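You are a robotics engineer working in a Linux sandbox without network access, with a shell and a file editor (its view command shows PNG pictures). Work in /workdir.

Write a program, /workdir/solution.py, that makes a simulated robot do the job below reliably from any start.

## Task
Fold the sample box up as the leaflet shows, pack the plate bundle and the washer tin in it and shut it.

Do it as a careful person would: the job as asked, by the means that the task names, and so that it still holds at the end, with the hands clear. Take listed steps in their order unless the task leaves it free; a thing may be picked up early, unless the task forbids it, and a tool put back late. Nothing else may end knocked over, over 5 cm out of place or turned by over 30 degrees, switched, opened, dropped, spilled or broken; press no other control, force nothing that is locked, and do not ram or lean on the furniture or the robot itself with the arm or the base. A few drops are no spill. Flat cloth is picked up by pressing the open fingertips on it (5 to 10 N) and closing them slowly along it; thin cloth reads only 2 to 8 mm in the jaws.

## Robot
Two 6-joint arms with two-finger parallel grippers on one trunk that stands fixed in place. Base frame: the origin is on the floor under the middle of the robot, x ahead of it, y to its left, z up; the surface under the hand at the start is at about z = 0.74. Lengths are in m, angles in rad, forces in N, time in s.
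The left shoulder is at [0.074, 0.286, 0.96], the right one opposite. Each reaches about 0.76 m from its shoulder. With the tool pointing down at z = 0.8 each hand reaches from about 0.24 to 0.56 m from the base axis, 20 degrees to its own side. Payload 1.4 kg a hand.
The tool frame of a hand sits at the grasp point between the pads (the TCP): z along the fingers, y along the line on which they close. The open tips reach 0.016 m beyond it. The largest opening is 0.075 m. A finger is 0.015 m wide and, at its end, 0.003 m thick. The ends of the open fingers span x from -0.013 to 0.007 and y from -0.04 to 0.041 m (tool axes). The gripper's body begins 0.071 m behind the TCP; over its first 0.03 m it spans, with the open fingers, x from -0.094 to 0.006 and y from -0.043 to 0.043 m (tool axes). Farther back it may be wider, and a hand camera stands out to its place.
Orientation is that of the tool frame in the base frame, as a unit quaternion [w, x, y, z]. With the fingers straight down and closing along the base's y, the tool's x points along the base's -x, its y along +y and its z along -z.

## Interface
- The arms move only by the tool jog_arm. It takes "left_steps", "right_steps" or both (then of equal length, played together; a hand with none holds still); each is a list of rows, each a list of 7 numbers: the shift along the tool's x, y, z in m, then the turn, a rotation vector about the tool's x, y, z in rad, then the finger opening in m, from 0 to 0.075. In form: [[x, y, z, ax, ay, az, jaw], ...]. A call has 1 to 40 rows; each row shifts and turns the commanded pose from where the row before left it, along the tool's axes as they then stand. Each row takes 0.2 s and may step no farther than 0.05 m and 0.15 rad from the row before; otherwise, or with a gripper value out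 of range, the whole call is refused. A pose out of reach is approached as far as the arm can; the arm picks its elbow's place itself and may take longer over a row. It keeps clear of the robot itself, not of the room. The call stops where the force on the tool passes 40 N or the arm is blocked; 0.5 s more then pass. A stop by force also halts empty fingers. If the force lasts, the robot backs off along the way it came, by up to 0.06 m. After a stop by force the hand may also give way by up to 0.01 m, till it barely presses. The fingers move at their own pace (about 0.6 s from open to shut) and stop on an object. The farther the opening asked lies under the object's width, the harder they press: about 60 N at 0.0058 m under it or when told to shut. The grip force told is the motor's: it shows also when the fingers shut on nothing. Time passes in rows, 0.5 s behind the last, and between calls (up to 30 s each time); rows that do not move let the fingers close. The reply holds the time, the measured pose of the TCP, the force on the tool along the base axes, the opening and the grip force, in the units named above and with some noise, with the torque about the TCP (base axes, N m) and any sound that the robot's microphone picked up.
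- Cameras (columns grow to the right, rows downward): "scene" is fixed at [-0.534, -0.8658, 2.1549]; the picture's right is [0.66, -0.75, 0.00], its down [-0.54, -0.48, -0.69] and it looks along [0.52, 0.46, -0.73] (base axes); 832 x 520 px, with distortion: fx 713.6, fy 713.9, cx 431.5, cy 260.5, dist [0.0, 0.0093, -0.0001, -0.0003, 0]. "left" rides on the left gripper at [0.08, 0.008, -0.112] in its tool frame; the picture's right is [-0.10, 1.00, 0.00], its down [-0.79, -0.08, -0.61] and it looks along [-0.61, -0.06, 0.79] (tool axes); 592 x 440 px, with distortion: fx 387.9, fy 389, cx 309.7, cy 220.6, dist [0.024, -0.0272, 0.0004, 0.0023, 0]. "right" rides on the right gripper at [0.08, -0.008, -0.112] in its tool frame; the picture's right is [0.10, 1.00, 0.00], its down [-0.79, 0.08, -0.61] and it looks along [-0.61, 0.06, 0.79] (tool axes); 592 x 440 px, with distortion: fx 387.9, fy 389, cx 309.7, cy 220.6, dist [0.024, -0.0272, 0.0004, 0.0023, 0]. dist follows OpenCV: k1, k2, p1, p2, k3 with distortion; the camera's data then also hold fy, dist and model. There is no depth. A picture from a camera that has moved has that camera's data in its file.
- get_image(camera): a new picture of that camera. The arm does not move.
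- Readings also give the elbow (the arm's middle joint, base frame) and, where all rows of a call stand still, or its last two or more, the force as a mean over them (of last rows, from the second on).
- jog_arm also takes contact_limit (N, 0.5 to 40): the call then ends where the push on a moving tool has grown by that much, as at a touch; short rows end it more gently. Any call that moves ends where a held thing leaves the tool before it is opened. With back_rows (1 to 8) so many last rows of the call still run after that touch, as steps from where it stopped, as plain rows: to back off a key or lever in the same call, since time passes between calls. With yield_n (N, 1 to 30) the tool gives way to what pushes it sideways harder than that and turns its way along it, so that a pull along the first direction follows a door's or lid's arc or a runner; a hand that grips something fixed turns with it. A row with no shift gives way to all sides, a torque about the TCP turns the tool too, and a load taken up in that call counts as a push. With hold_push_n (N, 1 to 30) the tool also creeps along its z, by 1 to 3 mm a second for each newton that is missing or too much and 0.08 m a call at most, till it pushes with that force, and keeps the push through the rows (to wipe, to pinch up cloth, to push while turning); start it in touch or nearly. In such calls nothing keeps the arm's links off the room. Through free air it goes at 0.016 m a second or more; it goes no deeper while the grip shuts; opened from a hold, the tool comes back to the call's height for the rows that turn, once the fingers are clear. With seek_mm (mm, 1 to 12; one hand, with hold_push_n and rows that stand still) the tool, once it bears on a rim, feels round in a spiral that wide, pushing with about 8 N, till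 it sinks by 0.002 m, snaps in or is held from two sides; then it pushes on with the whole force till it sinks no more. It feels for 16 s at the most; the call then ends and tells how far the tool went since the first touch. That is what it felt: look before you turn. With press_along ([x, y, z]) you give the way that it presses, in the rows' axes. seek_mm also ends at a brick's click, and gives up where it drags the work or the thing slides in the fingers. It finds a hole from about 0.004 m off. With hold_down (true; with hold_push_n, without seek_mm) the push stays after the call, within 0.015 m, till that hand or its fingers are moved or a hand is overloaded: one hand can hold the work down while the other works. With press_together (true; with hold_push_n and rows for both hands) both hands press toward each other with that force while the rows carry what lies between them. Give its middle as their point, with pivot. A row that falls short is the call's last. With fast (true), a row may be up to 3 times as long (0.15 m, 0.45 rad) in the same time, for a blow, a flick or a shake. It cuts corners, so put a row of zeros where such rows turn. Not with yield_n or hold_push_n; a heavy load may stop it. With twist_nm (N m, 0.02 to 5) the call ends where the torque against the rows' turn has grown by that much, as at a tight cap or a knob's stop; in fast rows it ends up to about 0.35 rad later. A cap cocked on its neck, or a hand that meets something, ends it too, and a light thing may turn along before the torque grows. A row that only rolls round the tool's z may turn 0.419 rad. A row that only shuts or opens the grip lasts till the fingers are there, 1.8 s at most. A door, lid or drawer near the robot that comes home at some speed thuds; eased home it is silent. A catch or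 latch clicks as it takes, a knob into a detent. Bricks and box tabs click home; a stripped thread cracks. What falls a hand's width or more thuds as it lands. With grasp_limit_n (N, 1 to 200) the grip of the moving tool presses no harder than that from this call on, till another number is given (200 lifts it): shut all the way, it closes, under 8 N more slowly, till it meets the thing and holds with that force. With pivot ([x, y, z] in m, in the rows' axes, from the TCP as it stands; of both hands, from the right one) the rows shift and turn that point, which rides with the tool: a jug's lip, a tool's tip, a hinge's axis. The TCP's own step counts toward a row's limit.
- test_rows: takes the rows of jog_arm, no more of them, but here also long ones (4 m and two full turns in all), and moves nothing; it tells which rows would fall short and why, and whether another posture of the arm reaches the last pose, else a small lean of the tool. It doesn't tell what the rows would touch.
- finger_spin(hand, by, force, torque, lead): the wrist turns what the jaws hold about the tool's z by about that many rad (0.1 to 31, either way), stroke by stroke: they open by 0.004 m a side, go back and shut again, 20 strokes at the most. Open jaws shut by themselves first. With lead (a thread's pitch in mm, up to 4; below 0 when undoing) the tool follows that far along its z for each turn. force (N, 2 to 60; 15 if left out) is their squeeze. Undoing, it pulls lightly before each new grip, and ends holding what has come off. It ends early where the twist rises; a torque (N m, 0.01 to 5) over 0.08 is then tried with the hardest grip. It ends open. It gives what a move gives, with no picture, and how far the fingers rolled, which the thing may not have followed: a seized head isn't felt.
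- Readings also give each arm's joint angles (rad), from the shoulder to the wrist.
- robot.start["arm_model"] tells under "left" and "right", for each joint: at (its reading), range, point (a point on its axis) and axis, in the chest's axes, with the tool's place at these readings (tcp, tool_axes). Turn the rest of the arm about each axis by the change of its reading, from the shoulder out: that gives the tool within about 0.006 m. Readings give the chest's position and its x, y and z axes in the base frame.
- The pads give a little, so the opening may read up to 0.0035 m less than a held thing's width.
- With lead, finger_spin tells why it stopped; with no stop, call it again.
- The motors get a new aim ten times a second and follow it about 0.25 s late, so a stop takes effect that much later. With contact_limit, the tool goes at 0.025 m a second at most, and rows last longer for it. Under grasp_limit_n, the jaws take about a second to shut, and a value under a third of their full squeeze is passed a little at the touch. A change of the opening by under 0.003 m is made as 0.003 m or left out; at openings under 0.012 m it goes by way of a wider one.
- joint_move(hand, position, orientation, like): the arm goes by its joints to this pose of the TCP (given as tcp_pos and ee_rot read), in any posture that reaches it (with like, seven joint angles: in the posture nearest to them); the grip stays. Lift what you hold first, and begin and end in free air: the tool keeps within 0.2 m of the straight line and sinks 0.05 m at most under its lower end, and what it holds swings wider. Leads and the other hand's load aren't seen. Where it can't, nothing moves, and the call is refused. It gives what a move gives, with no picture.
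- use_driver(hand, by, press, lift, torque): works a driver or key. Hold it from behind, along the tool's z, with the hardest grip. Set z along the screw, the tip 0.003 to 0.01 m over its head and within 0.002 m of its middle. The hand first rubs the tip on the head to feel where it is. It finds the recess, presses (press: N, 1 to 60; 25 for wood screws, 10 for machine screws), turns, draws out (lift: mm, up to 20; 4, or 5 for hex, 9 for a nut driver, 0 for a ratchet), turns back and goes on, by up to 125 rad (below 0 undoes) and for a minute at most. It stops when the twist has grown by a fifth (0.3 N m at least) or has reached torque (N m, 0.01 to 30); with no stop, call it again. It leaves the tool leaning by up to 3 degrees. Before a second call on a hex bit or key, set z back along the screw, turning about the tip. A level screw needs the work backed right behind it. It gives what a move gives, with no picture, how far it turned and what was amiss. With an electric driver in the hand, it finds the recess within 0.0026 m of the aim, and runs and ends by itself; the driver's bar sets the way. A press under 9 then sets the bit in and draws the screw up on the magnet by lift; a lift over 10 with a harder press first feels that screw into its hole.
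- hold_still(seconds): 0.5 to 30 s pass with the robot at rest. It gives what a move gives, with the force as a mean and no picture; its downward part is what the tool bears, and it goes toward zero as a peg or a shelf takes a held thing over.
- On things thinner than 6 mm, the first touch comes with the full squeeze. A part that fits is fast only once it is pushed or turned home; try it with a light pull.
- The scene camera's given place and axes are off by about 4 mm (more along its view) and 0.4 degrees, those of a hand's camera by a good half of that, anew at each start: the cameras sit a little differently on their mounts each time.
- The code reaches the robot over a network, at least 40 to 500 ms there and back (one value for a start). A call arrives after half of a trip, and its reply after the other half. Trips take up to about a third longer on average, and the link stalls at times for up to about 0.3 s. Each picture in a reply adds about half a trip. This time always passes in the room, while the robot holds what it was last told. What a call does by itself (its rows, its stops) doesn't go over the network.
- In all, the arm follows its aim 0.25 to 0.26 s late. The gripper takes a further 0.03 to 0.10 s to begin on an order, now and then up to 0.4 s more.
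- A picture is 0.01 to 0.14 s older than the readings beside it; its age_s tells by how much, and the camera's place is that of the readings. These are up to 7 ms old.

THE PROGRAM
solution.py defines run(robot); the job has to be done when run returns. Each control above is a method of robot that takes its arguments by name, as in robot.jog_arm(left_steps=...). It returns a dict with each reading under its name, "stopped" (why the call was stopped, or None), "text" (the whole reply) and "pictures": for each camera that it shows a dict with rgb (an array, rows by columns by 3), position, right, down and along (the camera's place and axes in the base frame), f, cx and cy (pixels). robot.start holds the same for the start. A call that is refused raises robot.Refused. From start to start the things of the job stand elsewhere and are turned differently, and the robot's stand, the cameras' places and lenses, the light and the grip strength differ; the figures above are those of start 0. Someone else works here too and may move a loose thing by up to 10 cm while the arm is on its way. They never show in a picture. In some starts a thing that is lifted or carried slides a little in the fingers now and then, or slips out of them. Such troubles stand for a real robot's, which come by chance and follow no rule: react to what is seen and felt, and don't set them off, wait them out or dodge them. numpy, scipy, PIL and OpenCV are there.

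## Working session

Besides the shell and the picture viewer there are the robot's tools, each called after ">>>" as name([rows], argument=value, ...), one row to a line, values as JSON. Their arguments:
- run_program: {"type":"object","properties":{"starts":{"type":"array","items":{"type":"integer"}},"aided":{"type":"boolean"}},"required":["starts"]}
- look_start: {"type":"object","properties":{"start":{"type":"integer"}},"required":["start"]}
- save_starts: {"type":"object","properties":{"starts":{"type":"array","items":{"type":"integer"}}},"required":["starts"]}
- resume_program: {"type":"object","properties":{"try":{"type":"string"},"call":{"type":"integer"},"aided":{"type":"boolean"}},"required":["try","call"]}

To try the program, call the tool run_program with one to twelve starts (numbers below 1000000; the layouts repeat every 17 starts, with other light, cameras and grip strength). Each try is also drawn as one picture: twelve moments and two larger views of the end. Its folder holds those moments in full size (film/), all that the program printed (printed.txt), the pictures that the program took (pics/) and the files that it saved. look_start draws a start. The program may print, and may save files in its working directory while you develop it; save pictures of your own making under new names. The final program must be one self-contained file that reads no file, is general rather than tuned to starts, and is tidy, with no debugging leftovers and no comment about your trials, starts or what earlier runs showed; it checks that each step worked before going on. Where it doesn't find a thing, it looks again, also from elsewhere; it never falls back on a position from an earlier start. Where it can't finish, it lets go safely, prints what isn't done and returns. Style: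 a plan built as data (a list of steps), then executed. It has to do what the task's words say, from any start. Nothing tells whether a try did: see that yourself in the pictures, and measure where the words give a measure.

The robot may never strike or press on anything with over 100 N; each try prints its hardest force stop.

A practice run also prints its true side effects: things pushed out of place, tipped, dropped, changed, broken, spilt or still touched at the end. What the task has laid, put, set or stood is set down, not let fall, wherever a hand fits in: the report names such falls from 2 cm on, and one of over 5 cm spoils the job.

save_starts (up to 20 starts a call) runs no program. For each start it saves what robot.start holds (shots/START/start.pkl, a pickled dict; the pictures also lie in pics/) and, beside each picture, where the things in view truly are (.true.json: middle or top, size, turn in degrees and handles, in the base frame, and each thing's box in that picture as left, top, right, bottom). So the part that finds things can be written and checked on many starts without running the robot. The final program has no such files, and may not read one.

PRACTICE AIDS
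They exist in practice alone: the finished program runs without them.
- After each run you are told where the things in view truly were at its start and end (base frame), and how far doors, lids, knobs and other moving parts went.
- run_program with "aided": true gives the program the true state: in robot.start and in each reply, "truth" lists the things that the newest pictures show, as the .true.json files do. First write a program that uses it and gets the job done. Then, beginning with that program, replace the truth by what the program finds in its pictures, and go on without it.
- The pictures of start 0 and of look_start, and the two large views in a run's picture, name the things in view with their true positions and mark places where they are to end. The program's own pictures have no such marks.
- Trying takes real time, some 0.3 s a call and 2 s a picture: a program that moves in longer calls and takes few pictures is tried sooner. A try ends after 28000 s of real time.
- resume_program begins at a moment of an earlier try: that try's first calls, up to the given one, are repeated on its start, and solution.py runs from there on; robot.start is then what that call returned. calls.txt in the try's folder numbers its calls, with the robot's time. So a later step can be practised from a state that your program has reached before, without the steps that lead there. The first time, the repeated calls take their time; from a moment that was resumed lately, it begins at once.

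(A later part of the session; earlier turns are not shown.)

```bash
cd /workdir; cat src/07_plan.py src/08_eyes.py
```

```text
# ---------------------------------------------------------------- the table and what stands on it

class Room:
    """A map of the table: its near edge, the low things on it and the tall ones at the back, which lean away."""

    CELL = 0.005
    XS, YS = np.arange(0.05, 0.95, CELL), np.arange(-0.8, 0.8, CELL)
    POINTS = grid(XS, YS, [TABLE])

    def __init__(self):
        self.edge, self.items = 0.0, {}
        self.tall = self.distances(self.POINTS[:, 0].reshape(len(self.XS), -1) > 0.45)
        self.low = np.ones_like(self.tall)

    def distances(self, taken):
        return distance_transform_edt(~taken) * self.CELL if taken.any() else np.ones(taken.shape)

    def from_blank(self, box):
        return self.distances((panel_at(apply(inv(box), self.POINTS)) >= 0).reshape(len(self.XS), -1))

    def draw(self, sights, box):
        """Makes the map from pictures: a spot is free if one of them shows wood there."""
        def cells(values):
            return np.reshape(values, (len(self.XS), -1))

        def cleaned(mask, size):
            return cv2.morphologyEx(mask.astype(np.uint8), cv2.MORPH_OPEN, np.ones((size, size), np.uint8)) > 0

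        plain, seen = (np.array([pick(layer(s), s.pixels(self.POINTS)) for s in sights]) for layer in (lambda s: s.layers['plain'], lambda s: s.free))
        wood = cleaned(cells(plain.min(0) < -0.5), 3)
        rows = wood[:, wood.sum(0) > 20]
        self.edge = np.percentile(self.XS[rows.argmax(0)], 15)
        free = wood | (self.from_blank(box) < 0.015) | (self.XS < self.edge + 0.02)[:, None]
        for name in self.items:
            free |= cells(block_gaps(np.c_[self.POINTS, np.zeros(len(self.POINTS))], *self.item_block(name)) < 0.02)
        taken = cleaned(~free, 5)
        white = cells(np.maximum(plain, 0).sum(0) > 0.6 * seen.sum(0))
        self.tall = self.distances(np.maximum.accumulate(cleaned(taken & white, 7), 0))
        self.low = self.distances(taken)

    def item_block(self, name):
        return on_table(self.items[name]) @ pose(p=0.008 * Z), np.array([ITEMS[name].length / 2, ITEMS[name].across / 2, 0.008])

    def item_outline(self, name):
        item = ITEMS[name]
        points = ring(item.across / 2, 0) if len(item.turns) == 1 else grid(*(np.linspace(-0.5, 0.5, 4) * size for size in (item.length, item.across)), [0])
        return apply(on_table(self.items[name]), points)

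    def lookup(self, field, x, y):
        return pick(field, np.stack([y - self.YS[0], x - self.XS[0]], -1) / self.CELL)

    def gap(self, balls):
        """The least distance of some balls from what stands on the table for good."""
        x, y, height, radius = np.moveaxis(balls - [0, 0, TABLE, 0], -1, 0)
        tall = np.maximum(0.9 * self.lookup(self.tall, x - 0.45 * height, y), height - 0.28)
        return (np.minimum(tall, np.maximum(self.lookup(self.low, x, y), height - 0.045)) - radius).min(-1)

    def item_gap(self, balls, but=()):
        gaps = [block_gaps(balls, *self.item_block(name)).min(-1) for name in self.items if name not in but]
        return np.min(gaps, 0) if gaps else np.ones(balls.shape[:-2])


# ---------------------------------------------------------------- choosing how to hold the hands, and how to get there

Key = namedtuple('Key', 'point jaw force finger tilt shape step then', defaults=(NONE, NONE, NONE, None, 0.02, 0))
Key.__doc__ = """A moment of a stroke, in the box's frame: where the finger on the side `finger` ends (or the middle between
both), the force exerted, a turn added to the hand's stance, the box's shape by then, the length of a row on the way there,
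and how many seconds to stay (or FEEL: to take the height felt there as the table's)."""
FEEL = -1
Stroke = namedtuple('Stroke', 'keys stances costs touches leave', defaults=((), ()))
Stroke.__doc__ = """Keys, the stances to choose from with their costs, what the fingers may touch, and the keys to let go with."""

GAZE = unit([-0.45, 0, 0.9])
PARK = {h: Aim(tips_at(frame(-Z, -X - 0.6 * SIDE[h] * Y), np.array([0.28, 0.5 * SIDE[h], 0.98])), 0.075) for h in SIDE}
IMPOSSIBLE = 100


def key_across(stance, key):
    return key.jaw / 2 * np.sign(stance[..., 1] @ key.finger)


def key_pose(box, stance, key):
    R = rot(key.tilt) @ stance
    lowest_corner = np.maximum(0.008 * R[..., 2:, 0], -0.002 * R[..., 2:, 0])
    return box @ tips_at(R, key.point + lowest_corner * Z, key_across(stance, key)) * [1, np.linalg.det(box), 1, 1]


def strain(gap, wanted):
    return 3 * np.maximum(0, 1 - gap / wanted) ** 2 + IMPOSSIBLE * (gap < 0)


class Planner:
    """Knows what stands in the arms' way."""

    def __init__(self, rig, room):
        self.rig, self.belief, self.room = rig, rig.belief, room

    def room_gap(self, balls):
        return np.minimum(self.room.gap(balls), trunk_gap(balls) - 0.008)

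    def work_gap(self, balls, box, shape=None, touches=()):
        """The gap to table, box and items; the finger ends may touch, and whole fingers the things named."""
        index, count = np.arange(balls.shape[-2]), len(FINGER)
        ends = (index < 2 * count) & (FINGER[index % count, 2] > -0.004) & bool(touches)
        gap = np.minimum((balls[..., ~ends, 2] - balls[..., ~ends, 3] - TABLE).min(-1), self.room.item_gap(balls, touches))
        lowest = (balls[..., 2] - balls[..., 3]).reshape(-1, len(index)).min(0)
        for name, (T, half) in zip(PANELS, panel_blocks(box, shape or self.belief.shape)):
            used = ~(index < 2 * count if name in touches else ends) & (lowest < T[2, 3] + np.abs(T[2, :3]) @ half + 0.03)
            if used.any():
                gap = np.minimum(gap, block_gaps(balls[..., used, :], T, half).min(-1))
        return gap

    def free_gap(self, balls):
        return np.minimum(self.room_gap(balls), self.work_gap(balls, self.belief.box()))

    def resting(self, hand):
        return arm_balls(hand, self.rig.q[hand], self.rig.aim[hand].jaw)

    def rate(self, hand, stroke, box, keep=40):
        """The best stances for a stroke, their costs, and the arm's shape at each key, as it is and as it is commanded."""
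        q, margin = self.belief.joints(hand, np.stack([key_pose(box, stroke.stances, key) for key in stroke.keys], 1))
        extra, share = lead(hand, q, np.array([box[:3, :3] @ key.force for key in stroke.keys]), END)
        asked = q + extra
        spare = np.minimum(asked - LIMITS[:, 0], LIMITS[:, 1] - asked).min(-1)
        cost = stroke.costs + 8 * (1 - share.min(1)) ** 2 + strain(np.minimum(margin, spare + 0.1).min(1) - 0.04, 0.2)
        cost += IMPOSSIBLE * any(key.force[2] < -8 and apply(box, key.point)[0] < self.room.edge + 0.008 for key in stroke.keys)
        fit = np.argsort(cost)[:5 * keep]
        room, work, shapes = 1.0, 1.0, []
        for i, key in enumerate(stroke.keys):
            balls, ahead = arm_balls(hand, q[fit, i], key.jaw), arm_balls(hand, asked[fit, i], key.jaw)
            room = np.minimum(room, np.minimum(self.room_gap(balls), trunk_gap(ahead) - 0.006))
            work = np.minimum(work, self.work_gap(balls, box, key.shape, stroke.touches))
            shapes.append(np.concatenate([balls, ahead], 1).astype(np.float32))
        cost = cost[fit] + strain(room, 0.025) + strain(work, 0.008)
        best = np.argsort(cost)[:keep]
        return stroke.stances[fit[best]], cost[best], np.stack(shapes, 1)[best]

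    def choose(self, strokes, box, worst=IMPOSSIBLE):
        """The cost and the stances of {hand: stroke}. A second hand stays at its last key if it is one that lets go later;
        else both go in step."""
        (hand, stroke), *rest = strokes.items()
        stances, costs, shapes = self.rate(hand, stroke, box)
        if not rest or costs.min() >= worst:
            return costs.min(), {hand: stances[costs.argmin()]}
        others, other_costs, other_shapes = self.rate(*rest[0], box, 80)
        other_shapes = other_shapes[:, -1:] if rest[0][1].leave else other_shapes
        bounds = costs[:, None] + other_costs + strain(ball_gap(shapes[:, None, 1::4, ::7], other_shapes[:, 1::4, ::7] if other_shapes.shape[1] > 1
                                                                else other_shapes[:, :, ::7]).min(-1), 0.03)
        best = worst, None
        for i, j in zip(*np.unravel_index(np.argsort(bounds, None)[:200], bounds.shape)):
            if bounds[i, j] < best[0]:
                cost = costs[i] + other_costs[j] + strain(ball_gap(shapes[i], other_shapes[j]).min(), 0.03)
                best = min(best, (cost, {hand: stances[i], OTHER[hand]: others[j]}), key=lambda b: b[0])
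        return best

    def best_of(self, options, box):
        """The cost, the strokes and the stances of the best of [{hand: stroke}]."""
        best = IMPOSSIBLE, None, None
        for strokes in options:
            cost, stances = self.choose(strokes, box, best[0])
            if cost < best[0]:
                best = cost, strokes, stances
            if best[0] < 0.4:
                break
        return best

    def aim(self, stance, key):
        box = self.belief.box()
        force = box[:3, :3] @ key.force
        if key.point[2] < 0.004 and apply(box, key.point)[0] < self.room.edge + 0.004:
            force = force * [1, 1, 0]
        return Aim(key_pose(box, stance, key), key.jaw, force, END + self.belief.sense * key_across(stance, key) * Y, key.step)

    def viewpoint(self, hand, target, azimuth, distance, lean=-0.15, cant=0.0, other=None):
        """A free pose from which a hand's camera looks at a point, nearly from this way (as for the left hand) and distance."""
        changes = grid(np.arange(-4, 5) * 0.25, [-0.15, 0, 0.15, 0.3], [0, 0.04, 0.08, 0.13])
        azimuths, leans, distances = (changes + [azimuth, lean, distance]).T[..., None]
        R = frame(-Z + 0 * leans, rot(azimuths * SIDE[hand] * Z) @ X) @ rot(leans * Y) @ rot(cant * SIDE[hand] * X)
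        T = pose(R, target - distances * (R @ GAZE) - R @ self.belief.lens(hand)[:3, 3])
        q, margin = self.belief.joints(hand, T)
        balls = arm_balls(hand, q, 0.075)
        cost = changes ** 2 @ [1, 6, 40] + strain(margin - 0.05, 0.2) + strain(self.free_gap(balls) - 0.015, 0.03)
        if other:
            cost += strain(ball_gap(balls, arm_balls(OTHER[hand], self.belief.joints(OTHER[hand], other.pose)[0], 0.075)) - 0.02, 0.06)
        return Aim(T[cost.argmin()], 0.075) if cost.min() < IMPOSSIBLE else PARK[hand]

    def slack(self, hand, paths, jaw, other):
        """By how much each path is clearer than it has to be; toward its ends it need be no clearer than they are."""
        balls = arm_balls(hand, paths, max(jaw, self.rig.aim[hand].jaw))
        gaps = np.minimum(self.free_gap(balls), ball_gap(balls, other))
        share, wanted = np.linspace(0, 1, gaps.shape[-1]), 0.045 if self.rig.carrying == hand else 0.025
        ends = np.minimum(wanted, gaps[..., [0, -1]] - 0.2 * np.abs(gaps[..., [0, -1]])) - wanted
        return (gaps - wanted + 0.002 - ends[..., :1] * ramp(share, 0.25, 0) - ends[..., 1:] * ramp(share, 0.75, 1)).min(-1)

    def route(self, hand, goal, jaw):
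        """Postures that lead clear of everything to the goal, straight or by way of one between; None if there are none."""
        start, other, share = self.rig.q[hand], self.resting(OTHER[hand]), np.linspace(0, 1, 25)[:, None]
        if ball_gap(arm_balls(hand, goal, jaw), other) < 0.012:
            return None
        if self.slack(hand, start + share * (goal - start), jaw, other) > 0:
            return [start, goal]
        rng, best = np.random.default_rng(0), (-0.012, None)
        for spread in (0.15, 0.25, 0.35, 0.5, 0.7):
            vias = (start + goal) / 2 + spread * (rng.normal(size=(30, 6)) * [0.7, 0.7, 0.7, 1, 0.7, 0.7] + [0, -1, 0, 0, 0, 0])
            vias = np.clip(vias, LIMITS[:, 0] + 0.15, LIMITS[:, 1] - 0.15)
            vias = vias[ik(hand, fk(hand, vias))[1] > 0.1, None]
            slack = self.slack(hand, start + ramp(share, 0, 0.5) * (vias - start) + ramp(share, 0.5, 1) * (goal - vias), jaw, other)
            best = max(best, (slack.max(), [start, vias[slack.argmax(), 0], goal]), key=lambda b: b[0])
            if best[0] > 0:
                break
        return best[1]

    def travel(self, aims):
        """Brings the hands to {hand: aim}: together if the straight ways are free, else one after the other."""
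        rig, legs = self.rig, list(aims.items())
        if len(aims) == 2:
            paths = joint_paths({h: [rig.q[h], self.belief.joints(h, aim.pose)[0]] for h, aim in legs})
            if all(self.slack(h, paths[h], aim.jaw, arm_balls(OTHER[h], paths[OTHER[h]], 0.075)) > 0 for h, aim in legs):
                return rig.swing(paths, aims)
        aside = OTHER[legs[0][0]]
        for order in (legs, legs[::-1], [(aside, PARK[aside])] + legs):
            for hand, aim in order:
                if rig.aim[hand] is not aim:
                    postures = self.route(hand, self.belief.joints(hand, aim.pose)[0], aim.jaw)
                    if postures is None:
                        break
                    rig.swing(joint_paths({hand: postures}), {hand: aim})
            else:
                return
        raise Failure('a hand finds no free way')


# ---------------------------------------------------------------- looking
# Views are given as for the left hand: the way from the thing to the camera, the distance, and the tool's lean and cant.

SEARCHES = [{h: (np.array([x, y * SIDE[h], TABLE]), azimuth, 0.42, 0.0) for h in SIDE}
            for x, y, azimuth in ((0.37, 0.3, 3.6), (0.38, 0.08, 1.9), (0.3, 0.28, 1.9), (0.52, 0.25, 2.6), (0.32, 0.12, 3.0), (0.42, 0.46, 3.6))]
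CALIBRATIONS = [(1.6, 0.3, 0.45, 0.0), (1.3, 0.33, -0.3, 0.1), (2.9, 0.3, 0.1, 0.4), (4.6, 0.3, 0.4, 0.0)]
WATCHES = [(2.3, 0.36, -0.1), (1.5, 0.36, 0.15), (2.9, 0.42, 0.0)]


def carried_by(names):
    """These panels with all that hang on them."""
    names = list(names)
    for name in CREASES:
        if PANELS[name].parent in names:
            names.append(name)
    return names


def angle_choices(name):
    """The angles that a crease may have, together with those that give way with it."""
    if name == 'wall top':
        wall, bend = grid(np.arange(0, 100, 6.0), np.arange(0, 100, 6.0)).T
        return {'front wall': wall, 'wall top': bend, 'inner wall': bend}
    if name == 'lid':
        return dict(zip(('back wall', 'lid'), grid(np.arange(0, 95, 3.0), np.arange(0, 100, 6.0)).T))
    return {name: np.arange(-6, 176, 3.0)}


def fits(fit, share):
    return fit is not None and fit.found.sum() >= max(20, share * fit.shown.sum())


class Eyes:
    """Keeps the belief and the map up with what the hands' cameras see."""

    def __init__(self, rig, planner):
        self.rig, self.belief, self.planner, self.room = rig, rig.belief, planner, planner.room
        self.white = {}

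    def sight(self, hand):
        picture = self.rig.robot.get_image(camera=hand)['pictures'][hand]
        if hand not in self.white:
            self.white[hand] = white_of(picture)
        return Sight(self.belief, hand, picture, self.white[hand], self.rig.opening(hand), self.planner.resting(OTHER[hand]))

    def visit(self, views):
        """Takes a picture for each of {hand: arguments of Planner.viewpoint}."""
        aims = {}
        for hand, view in views.items():
            aims[hand] = self.planner.viewpoint(hand, *view, other=aims.get(OTHER[hand]))
        self.planner.travel(aims)
        return [self.sight(hand) for hand in views]

    def visit_box(self, view):
        """Each hand looks at its end of the box."""
        lid = apply(panel_poses(self.belief.shape)['lid'], [0, 0.21, 0])
        ends = sorted(apply(self.belief.box(), np.array([[0, -0.05, 0.01], lid * [1, 0.9, 0.6]])), key=lambda p: -p[1])
        return self.visit({hand: (end, *view) for hand, end in zip(SIDE, ends)})

    def fit(self, sight, unsure=()):
        self.belief.move_on(sight.hand, sight.q)
        return fit_box(sight, carried_by(unsure))

    def register(self, sight, share=0.55):
        """Learns from a picture, if the box's edges in it fit."""
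        fit = self.fit(sight)
        if fits(fit, share):
            self.belief.learn(self.belief.difference(sight.hand, sight.q, fit.view, fit.creases), fit.information)
        return fit

    def find_blank(self, sights):
        """Tries the best match of each picture, either way round, on all the pictures."""
        belief, before, best = self.belief, deepcopy(vars(self.belief)), (150, None)
        pattern = box_pattern(sights[0], inv(sights[0].camera()) @ on_table([0.4, 0.1, np.pi]), 0.014)
        places = grid(np.arange(0.2, 0.6, 0.015), np.arange(-0.3, 0.36, 0.015), np.arange(-1.57, 1.57, 0.07))
        guesses = [(*best_place(sight, pattern, places + turn * Z), sight) for sight in sights for turn in (0, np.pi)]
        for _, place, first in sorted(guesses, key=lambda guess: -guess[0])[:6]:
            belief.sense = -np.sign(np.cos(place[2]))
            belief.place(place, 0.05, 0.1)
            found = [self.register(sight) for sight in sorted(sights, key=lambda sight: sight is not first)]
            score = sum(3 * fit.found.sum() - 2 * fit.shown.sum() for fit in found if fit)
            best = max(best, (score, deepcopy(vars(belief))), key=lambda b: b[0])
            vars(belief).update(deepcopy(before))
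        vars(belief).update(best[1] or before)
        return best[1] is not None

    def spot(self, name, sights, near=None):
        place = spot_item(name, sights, near)
        if place is not None:
            self.room.items[name] = place
        return place is not None

    def survey(self):
        """Finds the blank and the items, maps the table, and learns the arms' errors from views of the blank."""
        sights, found = self.visit(SEARCHES[0]), False
        for views in SEARCHES[1:]:
            sights += self.visit(views)
            for sight in sights[:4] if len(sights) == 4 else ():
                learn_finger_ends(self.belief, sight.hand, sight.picture, self.rig.opening(sight.hand))
            found = found or self.find_blank(sights)
            if all([self.spot(name, sights) for name in ITEMS]) and found:
                break
        if not found:
            raise Failure('the blank is not to be seen')
        self.room.draw(sights, self.belief.box())
        for view in CALIBRATIONS:
            for sight in self.visit_box(view):
                learn_finger_ends(self.belief, sight.hand, sight.picture, self.rig.opening(sight.hand))
                self.register(sight)
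                sights.append(sight)
        for name in self.room.items:
            self.spot(name, sights, self.room.items[name])
        self.room.draw(sights, self.belief.box())

    def find_item(self, name):
        """Looks for an item where it was, then all over the table."""
        near = self.room.items.pop(name, None)
        views = [] if near is None else [{'left' if near[1] > 0 else 'right': (np.r_[near[:2], TABLE], 2.4, 0.33, 0.3)}]
        if not any(self.spot(name, self.visit(view)) for view in views + SEARCHES):
            raise Failure('the %s is not to be seen' % name)

    def follow_box(self, sights, unsure):
        """Finds the box again if it was moved."""
        places = np.vstack([self.belief.x[:3], around(self.belief.x[:3], 0.13, 0.008, 0.5, 0.04)])
        scores = sum(sight.match(box_pattern(sight, sight.view(), 0.008, carried_by(unsure)), places) for sight in sights)
        if scores.max() > scores[0] + 0.1:
            self.belief.place(places[scores.argmax()], 0.008, 0.03)

    def scan(self, sights, names):
        """Finds creases anew among all the angles they may have."""
        found = [(sight, self.fit(sight, [crease for name in names for crease in angle_choices(name)])) for sight in sights]
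        views = {sight: fit.view for sight, fit in found if fits(fit, 0.4)}
        for name in names if views else ():
            self.belief.assume(likeliest_shape(views, angle_choices(name)))
        return bool(views)

    def look(self, unsure=()):
        """Looks at the box with both hands, if need be from several sides, and finds the unsure creases anew."""
        self.belief.loosen(0.003, 0.02, 0.03)
        for view in WATCHES:
            sights = self.visit_box(view)
            self.follow_box(sights, [crease for name in unsure for crease in angle_choices(name)])
            if self.scan(sights, unsure):
                found = [fit for fit in map(self.fit, sights) if fit]
                shown, seen = (np.bincount(np.concatenate([EDGE_OWNER[getattr(fit, which)] for fit in found] + [[len(PANELS)]])) for which in ('shown', 'found'))
                amiss = [name for number, name in enumerate(PANELS) if number and shown[number] >= 8 and seen[number] < 0.35 * shown[number]]
                if amiss:
                    self.scan(sights, list(dict.fromkeys('wall top' if name in FRONT else 'lid' if name == 'back wall' else name for name in amiss)))
                if any([fits(self.register(sight), 0.65) for sight in sights]):
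                    return
        raise Failure('the box is not to be made out')

    def glance(self, hand):
        """Makes sure from close by that the box is where it was, and sharpens the aim."""
        self.belief.loosen(0.0005, 0.002)
        sight = self.sight(hand)
        expected = box_edges(sight, sight.view(), self.belief.shape).shown.sum()
        if not fits(self.register(sight, 0.6), 0.5) and expected > 45:
            raise Failure('the box is not where it was')
```

```bash
cd /workdir; cat dev/wrap.py dev/full.py; ls runs/070_start11; wc runs/070_start*/log.txt
```

```text
# ================================================================ development wrapper
import pickle, time, os, traceback
np.set_printoptions(precision=1, suppress=True, linewidth=220)
import builtins
def print(*a, **k):
    with open('log.txt', 'a') as f: builtins.print(*a, **k, file=f)
if os.environ.get('OFFLINE'): print = builtins.print
class Counter:
    def __init__(s, r, n=0): s.r, s.n, s.start, s.Refused, s.truth, s.t, s.fresh = r, n, r.start, r.Refused, {}, 0, {}
    def __getattr__(s, k):
        f = getattr(s.r, k)
        def g(**kw):
            s.n += 1
            try: r = f(**kw)
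            except s.Refused as e: print('  !! #%d refused' % s.n, k, str(e)[:150]); raise
            s.t = r.get('time', s.t)
            if r.get('stopped'): print('  !! #%d' % s.n, r['stopped'][:100])
            for l in r['text'].split('\n'):
                if any(w in l.lower() for w in ('sound', 'click', 'thud', 'hear', 'crack', 'out of reach')): print('  ** #%d' % s.n, l[:120])
            if k == 'get_image': s.fresh = things(r); s.truth.update(s.fresh)
            return r
        return g
def things(r):
    t = r.get('truth') or []
    return {x['name']: x for x in (t['things'] if isinstance(t, dict) else t)}
def tname(n, sense):
    if n == 'base': return 'sample box'
    a, b = ('right', 'left') if sense > 0 else ('left', 'right')
    return 'sample box ' + n.replace('wing', 'lid wing').replace('flap', 'lid flap').replace('near', a).replace('far', b)
def ab(n): return ''.join(w[0] for w in n.split()) if ' ' in n else n
def truth_angles(t, sense): return {n: t[tname(n, sense)]['now'] for n in CREASES if tname(n, sense) in t}
def truth_place(belief, t, angles):
    P = panel_poses(angles); A = []; W = []
    for n, p in PANELS.items():
        if tname(n, belief.sense) in t:
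            x = t[tname(n, belief.sense)]
            A.append((apply(P[p.parent], p.hinge)[:2] if p.parent else np.zeros(2)) * [belief.sense, 1]); W.append(x.get('pivot', x['centre'])[:2])
    if len(A) < 3: return None
    A = np.array(A) @ [1, 1j]; W = np.array(W) @ [1, 1j]
    r = ((W - W.mean()) * (A - A.mean()).conj()).sum(); r /= abs(r); c = W.mean() - r * A.mean()
    return np.array([c.real, c.imag, belief.x[2] + (np.angle(r) - belief.x[2] + np.pi) % (2 * np.pi) - np.pi])
SIGHTS = []
_sight = Eyes.sight
def sight_logged(self, hand):
    before = pickle.dumps(self.belief.__dict__); s = _sight(self, hand); s.n = self.rig.robot.n; s.truth = dict(self.rig.robot.fresh)
    pickle.dump(dict(belief=before, hand=hand, n=s.n, white=self.white[hand], jaw=self.rig.opening(hand), other=self.planner.resting(OTHER[hand]), truth=s.truth,
                     items=dict(self.room.items), picture={k: v for k, v in s.picture.items() if k != 'rgb'}), open('sight%04d.pkl' % s.n, 'wb'))
    return s
Eyes.sight = sight_logged
_register = Eyes.register
def register_logged(self, sight, *a, **k):
    b = self.belief; tip = apply(inv(b.lens(sight.hand)), END); V = sight.view(); t0 = time.process_time()
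    fit = _register(self, sight, *a, **k)
    d = (apply(inv(sight.view()), tip) - apply(inv(V), tip)) * 1000
    print('    fit #%d %s' % (sight.n, sight.hand[0]), '%d/%d' % (fit.found.sum(), fit.shown.sum()) if fit else 'NONE', d, '%.1fs' % (time.process_time() - t0))
    return fit
Eyes.register = register_logged
_best = Planner.best_of
def best_logged(self, options, box):
    t0 = time.process_time(); r = _best(self, options, box)
    print('    plan cost %.1f' % r[0], 'option', [o is r[1] for o in options].index(True) if r[1] else None, 'of', len(options), {h[0]: (R[:, 2].round(2).tolist(), R[:, 0].round(2).tolist()) for h, R in (r[2] or {}).items()} if r[1] else '', 'at', box[:2, 3] * 1000, '%.1fs' % (time.process_time() - t0))
    return r
Planner.best_of = best_logged
_move = Rig.move
def move_logged(self, ways, **k):
    _move(self, ways, **k); B = inv(self.belief.box())
    for h in ways:
        a = self.aim[h]
        print('      #%d %s' % (self.robot.n, h[0]), 'aim', apply(B @ a.pose, a.at) * 1000, 'miss', B[:3, :3] @ self.miss(h) * 1000, 'F', B[:3, :3] @ self.reading[h + '_contact_force'], 'w%.1f' % (self.opening(h) * 1000))
Rig.move = move_logged
_grip = Rig.grip
def grip_logged(self, hand, jaw, *a, **k):
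    w = _grip(self, hand, jaw, *a, **k); print('      #%d %s grip %.0f -> %.1f' % (self.robot.n, hand[0], jaw * 1000, w * 1000)); return w
Rig.grip = grip_logged
_stock = Job.take_stock
def stock_logged(self):
    d = self.doubts is not None and self.station is not None
    try: _stock(self)
    finally:
        if d: report(self.rig, self.room)
Job.take_stock = stock_logged
_spot = Eyes.spot
def spot_logged(self, name, sights, near=None):
    r = _spot(self, name, sights, near); t = self.rig.robot.truth.get(name)
    print('    spot #%d' % self.rig.robot.n, name, self.room.items[name] * [1000, 1000, 57.3] if r else None, t and (t['centre'], t['yaw'], t.get('tilt'))); return r
Eyes.spot = spot_logged
RIG = ('jaw', 'sent', 'q', 'lag', 'aim', 'carrying')
def save_state(job, title):
    rig = job.rig
    d = dict(title=title, n=rig.robot.n, belief=vars(job.belief), room=vars(job.room), white=job.eyes.white, truth=rig.robot.truth,
             rig={k: getattr(rig, k) for k in RIG if k != 'aim'}, aim={h: tuple(a) for h, a in rig.aim.items()},
             job={k: v for k, v in vars(job).items() if k not in ('belief', 'room', 'rig', 'planner', 'eyes', 'way_back')})
    if not os.environ.get('OFFLINE'): pickle.dump(d, open('state%04d.pkl' % rig.robot.n, 'wb'))
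def load_state(robot, path):
    d = pickle.load(open(path, 'rb')); robot.n = d['n']; robot.truth = d['truth']
    job = Job.__new__(Job); job.belief = Belief.__new__(Belief); vars(job.belief).update(d['belief']); job.room = Room(); vars(job.room).update(d['room'])
    rig = job.rig = Rig.__new__(Rig); rig.robot, rig.belief, rig.reading = robot, job.belief, robot.start; vars(rig).update(d['rig']); rig.aim = {h: Aim(*a) for h, a in d['aim'].items()}
    job.planner = Planner(rig, job.room); job.eyes = Eyes(rig, job.planner); job.eyes.white = d['white']; job.way_back = None; vars(job).update(d['job'])
    return job, d['title']
class Enough(Exception): pass
def logged_plan(stop=None):
    def wrap(step):
        def action(job, *a):
            save_state(job, step.title)
            if step.title == stop: raise Enough
            print('=== #%d %.0fs' % (job.rig.robot.n, job.rig.robot.t), step.title, 'attempt', job.attempt); step.action(job, *a)
            if step.action is Job.survey: report(job.rig, job.room); print('edge %.3f station' % job.room.edge, job.station * [1000, 1000, 57.3]); save_map(job.room)
        return step._replace(action=action)
    return [wrap(s) for s in make_plan()]
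def dev_run(robot, stop=None, resume=None):
    robot = Counter(robot); plan = logged_plan(stop); first = 0
    if resume:
        job, title = load_state(robot, resume); first = [s.title for s in plan].index(title)
    else: job = Job(robot)
    undone = None
    try:
        for step in plan[first:]:
            if step.title == stop: job.take_stock(); save_state(job, stop); break
            if not job.achieve(step, plan): undone = step.title; break
        with suppress(Failure): job.planner.travel(PARK)
    except Enough: pass
    except Exception: print(traceback.format_exc()); undone = 'CRASH'
    print('END', undone, '%.0fs' % robot.t); builtins.print('END', undone)
def report(rig, room, label=''):
    b = rig.belief; t = rig.robot.truth; A = truth_angles(t, b.sense); S = b.shape; p = truth_place(b, rig.robot.fresh, {**S, **A})
    print('  #%d %.0fs cpu%.0f' % (rig.robot.n, rig.robot.t, time.process_time()), label, 'box', b.x[:3] * [1000, 1000, 57.3], 'err', None if p is None else (b.x[:3] - p) * [1000, 1000, 57.3], 'tilt', t.get('sample box', {}).get('tilt'))
    print('     ', ' '.join('%s %.0f%s' % (ab(n), S[n], '(%.0f%s)' % (A[n], '!!' * int(abs(A[n] - S[n]) > 6)) if n in A else '') for n in CREASES if max(abs(S[n]), abs(A.get(n, 0))) > 2))
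def report_items(rig, room):
    t = rig.robot.truth
    for n in ITEMS: print('     ', n, room.items[n] * [1000, 1000, 57.3] if n in room.items else None, n in t and (t[n]['centre'], t[n]['yaw'], t[n].get('tilt')))
def save_map(room, name='map.png'):
    cv2.imwrite(name, np.dstack([(room.low == 0) * 150, np.broadcast_to((room.XS < room.edge)[:, None], room.low.shape) * 100, (room.tall == 0) * 255]).astype(np.uint8)[::-1, ::-1])
def run(robot): dev_run(robot)
calls.txt
film
film.png
log.txt
map.png
pics
printed.txt
sight0004.pkl
sight0005.pkl
sight0007.pkl
sight0008.pkl
sight0010.pkl
sight0011.pkl
sight0013.pkl
sight0014.pkl
sight0016.pkl
sight0017.pkl
sight0019.pkl
sight0020.pkl
sight0022.pkl
sight0024.pkl
sight0033.pkl
sight0035.pkl
sight0036.pkl
sight0039.pkl
sight0040.pkl
sight0042.pkl
sight0043.pkl
sight0046.pkl
sight0047.pkl
sight0049.pkl
sight0050.pkl
sight0059.pkl
sight0060.pkl
sight0062.pkl
sight0063.pkl
sight0071.pkl
sight0072.pkl
sight0075.pkl
sight0076.pkl
sight0084.pkl
sight0085.pkl
sight0087.pkl
sight0088.pkl
sight0096.pkl
sight0097.pkl
sight0099.pkl
sight0100.pkl
sight0107.pkl
sight0108.pkl
sight0110.pkl
sight0111.pkl
sight0118.pkl
sight0119.pkl
sight0121.pkl
sight0122.pkl
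sight0129.pkl
sight0130.pkl
sight0132.pkl
sight0133.pkl
sight0140.pkl
sight0141.pkl
sight0143.pkl
sight0144.pkl
sight0151.pkl
sight0152.pkl
sight0154.pkl
sight0155.pkl
sight0160.pkl
sight0161.pkl
sight0163.pkl
sight0164.pkl
sight0171.pkl
sight0172.pkl
sight0174.pkl
sight0175.pkl
sight0191.pkl
sight0192.pkl
sight0196.pkl
sight0197.pkl
sight0201.pkl
sight0202.pkl
sight0206.pkl
sight0207.pkl
sight0210.pkl
sight0217.pkl
sight0218.pkl
solution.py
state0002.pkl
state0020.pkl
state0033.pkl
state0047.pkl
state0060.pkl
state0072.pkl
state0085.pkl
state0097.pkl
state0108.pkl
state0119.pkl
state0130.pkl
state0141.pkl
state0152.pkl
state0161.pkl
state0172.pkl
state0192.pkl
state0197.pkl
state0202.pkl
state0207.pkl
  242  3207 16367 runs/070_start0/log.txt
  305  3857 20260 runs/070_start11/log.txt
  331  4304 22452 runs/070_start3/log.txt
  290  3679 19258 runs/070_start5/log.txt
 1168 15047 78337 total
```

```bash
cd /workdir; grep -v '^ *\(left\|right\) \|^fit\|^ *spot\|^ *move' runs/070_start11/log.txt | cut -c1-230 | head -90
```

```text
=== #2 2s find the blank attempt 0
    fit #8 r 131/139 [ 20.8 -14.2   2.9] 0.2s
    fit #4 l 78/79 [-19.5  -4.1  -1.7] 0.1s
    fit #5 r 89/92 [ 2.7 -1.6 -1.4] 0.1s
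    fit #7 l 162/170 [-5.2 -1.2  3.9] 0.1s
    fit #4 l 76/78 [-4.3 17.1  0.5] 0.1s
    fit #5 r 88/92 [27.5  2.7 -1.4] 0.1s
    fit #7 l 162/170 [-5.2 -2.3  3.4] 0.1s
    fit #8 r 131/139 [-3.1  0.7  1.3] 0.1s
    fit #7 l 162/170 [-6.4 19.2  3.4] 0.2s
    fit #4 l 75/77 [3.8 0.6 0.9] 0.1s
    fit #5 r 89/92 [41.1  5.5 -1.1] 0.1s
    fit #8 r 131/139 [-2.8  0.2  1.3] 0.1s
    fit #4 l 30/129 [0. 0. 0.] 0.2s
    fit #5 r 12/82 [0. 0. 0.] 0.1s
    fit #7 l 30/142 [0. 0. 0.] 0.2s
    fit #8 r 36/122 [0. 0. 0.] 0.2s
    fit #7 l 80/134 [-14.9  44.3   1.5] 0.1s
    fit #4 l 48/127 [0. 0. 0.] 0.1s
    fit #5 r 25/59 [0. 0. 0.] 0.1s
    fit #8 r 24/181 [0. 0. 0.] 0.1s
    fit #8 r 58/181 [0. 0. 0.] 0.2s
    fit #4 l 40/98 [0. 0. 0.] 0.1s
    fit #5 r 40/78 [0. 0. 0.] 0.1s
    fit #7 l 47/138 [0. 0. 0.] 0.2s
    fit #10 l 52/60 [-4.8  4.  12.2] 0.1s
    fit #11 r NONE [0. 0. 0.] 0.0s
    fit #13 l 125/132 [-4.3  1.2 -0.6] 0.1s
    fit #14 r 103/111 [-0.5  3.  -0.7] 0.1s
    fit #16 l 134/144 [ 2.5 -2.4  0.6] 0.1s
    fit #17 r 106/124 [-1.8  1.1 -1.1] 0.1s
    fit #19 l 65/65 [1.7 1.6 0.6] 0.1s
    fit #20 r 83/96 [ 0.7  1.3 -0.8] 0.1s
  #20 37s cpu7  box [428.7  89.9 180.7] err [-5.6  3.   0.6] tilt 0
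      
edge 0.270 station [405.  90. 180.]
=== #20 37s move the plate bundle aside attempt 0
    plan cost 0.0 option 0 of 20 {'r': ([-0.0, 0.0, -1.0], [0.59, -0.81, -0.0])} at [428.7  89.9] 0.0s
      #25 r aim [ 57.9 390.6   3. ] miss [ 0.1 -0.8  0.2] F [0.4 0.7 0.5] w75.0
      #26 r grip 0 -> 46.2
      #27 r aim [ 57.9 390.6  83. ] miss [ 0.7 -0.5 -0.8] F [-0.2 -0.3 -5.2] w46.2
      #29 r aim [ 59.1 434.2   3.5] miss [ 1.2  0.6 -0.3] F [ 0.1  0.5 -4. ] w46.2
      #30 r grip 59 -> 59.3
      #31 r aim [ 59.1 434.2 103.5] miss [0.7 0.3 0.1] F [-0.7  0.4 -1.2] w59.3
=== #33 69s slide the blank into reach attempt 0
    plan cost 0.0 option 0 of 6 {'l': ([-0.0, 0.0, -1.0], [0.5, -0.87, -0.0]), 'r': ([-0.0, -0.0, -1.0], [0.97, 0.25, -0.0])} at [428.7  89.9] 0.5s
    fit #35 l 84/103 [ 0.5 -0.4 -0.9] 0.1s
    fit #36 r 39/44 [-0.4  0.2 -0. ] 0.1s
      #37 l aim [ 26.  -50.5  73. ] miss [ 0.   1.6 -2.3] F [ 0.5 -0.7 -0.5] w50.0
      #37 r aim [ 29.4 219.5  73. ] miss [ 0.   1.  -0.4] F [-0.7  0.4  0.2] w50.0
    fit #39 l 134/142 [-0.4 -2.   0.6] 0.1s
    fit #40 r 159/162 [-0.5  1.8 -0.8] 0.1s
  #40 83s cpu9  box [411.6  87.2 179.3] err [-6.3 -0.1  0.6] tilt 0
      
    plan cost 0.0 option 0 of 6 {'l': ([-0.0, 0.0, -1.0], [0.7, -0.71, -0.0]), 'r': ([0.0, -0.0, -1.0], [-0.5, 0.87, -0.0])} at [411.6  87.2] 0.5s
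    fit #42 l 50/63 [ 1.2 -1.3 -1. ] 0.1s
    fit #43 r 62/79 [ 1.1  1.6 -0.6] 0.1s
      #44 l aim [ 10.1 -53.8  73. ] miss [ 0.7  0.1 -0.5] F [-0.   0.4 -0.9] w50.0
      #44 r aim [  6.3 215.5  73. ] miss [-1.3  1.6 -0.8] F [-0.3  0.3 -0.7] w50.0
    fit #46 l 132/142 [ 2.5 -0.3  0.2] 0.1s
    fit #47 r 154/158 [-0.4  0.2 -0.4] 0.1s
  #47 98s cpu10  box [406.4  89.2 179.4] err [-6.5 -1.2  0.5] tilt 0
      
=== #47 98s crack the far side attempt 0
    plan cost 0.3 option 2 of 4 {'r': ([0.0, -0.56, -0.83], [0.0, 0.83, -0.56]), 'l': ([0.06, 0.19, -0.98], [0.27, 0.94, 0.2])} at [406.4  89.2] 1.0s
    fit #49 r 68/72 [-2.7  0.8 -0. ] 0.1s
    fit #50 l NONE [0. 0. 0.] 0.0s
      #51 l aim [-107.5    0.     4.6] miss [0.9 1.6 4.1] F [-1.  -0.  22.5] w29.8
      #52 r aim [150.8  -0.    1.1] miss [ 0.9  2.5 -1.3] F [-0.5 -1.   0.6] w45.1
      #53 r aim [ 78.8   0.  158.8] miss [-2.9  0.1 -1.7] F [5.8 0.3 2.6] w45.6
      #55 r aim [148.5  -0.  114.5] miss [ 0.6 -0.1  2.6] F [ 0.3  0.4 -0.8] w45.1
      #56 l aim [-107.5    0.    74.6] miss [-0.8 -0.4 -1.3] F [ 1.4  0.4 -0.4] w29.8
    fit #59 l 131/142 [ 1.5 -0.1  0.2] 0.1s
    fit #60 r 157/163 [ 2.2  0.5 -0.3] 0.1s
  #60 143s cpu13  box [407.4  87.8 179.1] err [-6.4 -2.8  0.4] tilt 0
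      fs 16(0!!)
=== #60 143s stand the far side up attempt 0
    plan cost 2.4 option 2 of 3 {'l': ([-0.06, 0.64, -0.76], [0.08, -0.76, -0.64]), 'r': ([-0.1, 0.0, -1.0], [0.99, -0.01, -0.1])} at [407.4  87.8] 1.3s
    fit #62 l 85/101 [ 0.5 -0.3 -3.4] 0.1s
    fit #63 r 51/61 [-0.5  2.6  0.3] 0.1s
      #64 r aim [  0.  110.    3.2] miss [-0.6  0.5  0.5] F [ 0.1  0.6 24.8] w50.0
      #65 l aim [-150.5  -30.     1.2] miss [0.3 0.7 3.3] F [2.  0.7 5.2] w44.5
      #66 l aim [-55.1 -30.   34.4] miss [-1.1  0.4 -0. ] F [-2.6  1.6  9.3] w20.6
      #68 l aim [-68.5 -30.  104.4] miss [-0.8 -1.1 -0.5] F [-0.9  0.1 -1. ] w23.5
      #69 r aim [  0.  110.   73.2] miss [-0.7  1.  -0.1] F [-0.2  0.7 -1.1] w50.0
    fit #71 l 121/126 [-1.8 -0.6  0.6] 0.1s
    fit #72 r 139/142 [ 1.7  0.1 -0.4] 0.1s
  #72 183s cpu15  box [407.   88.4 179.3] err [-6.3 -2.9  0.3] tilt 0
      fs 85(84)
=== #72 183s crack the near side attempt 0
```

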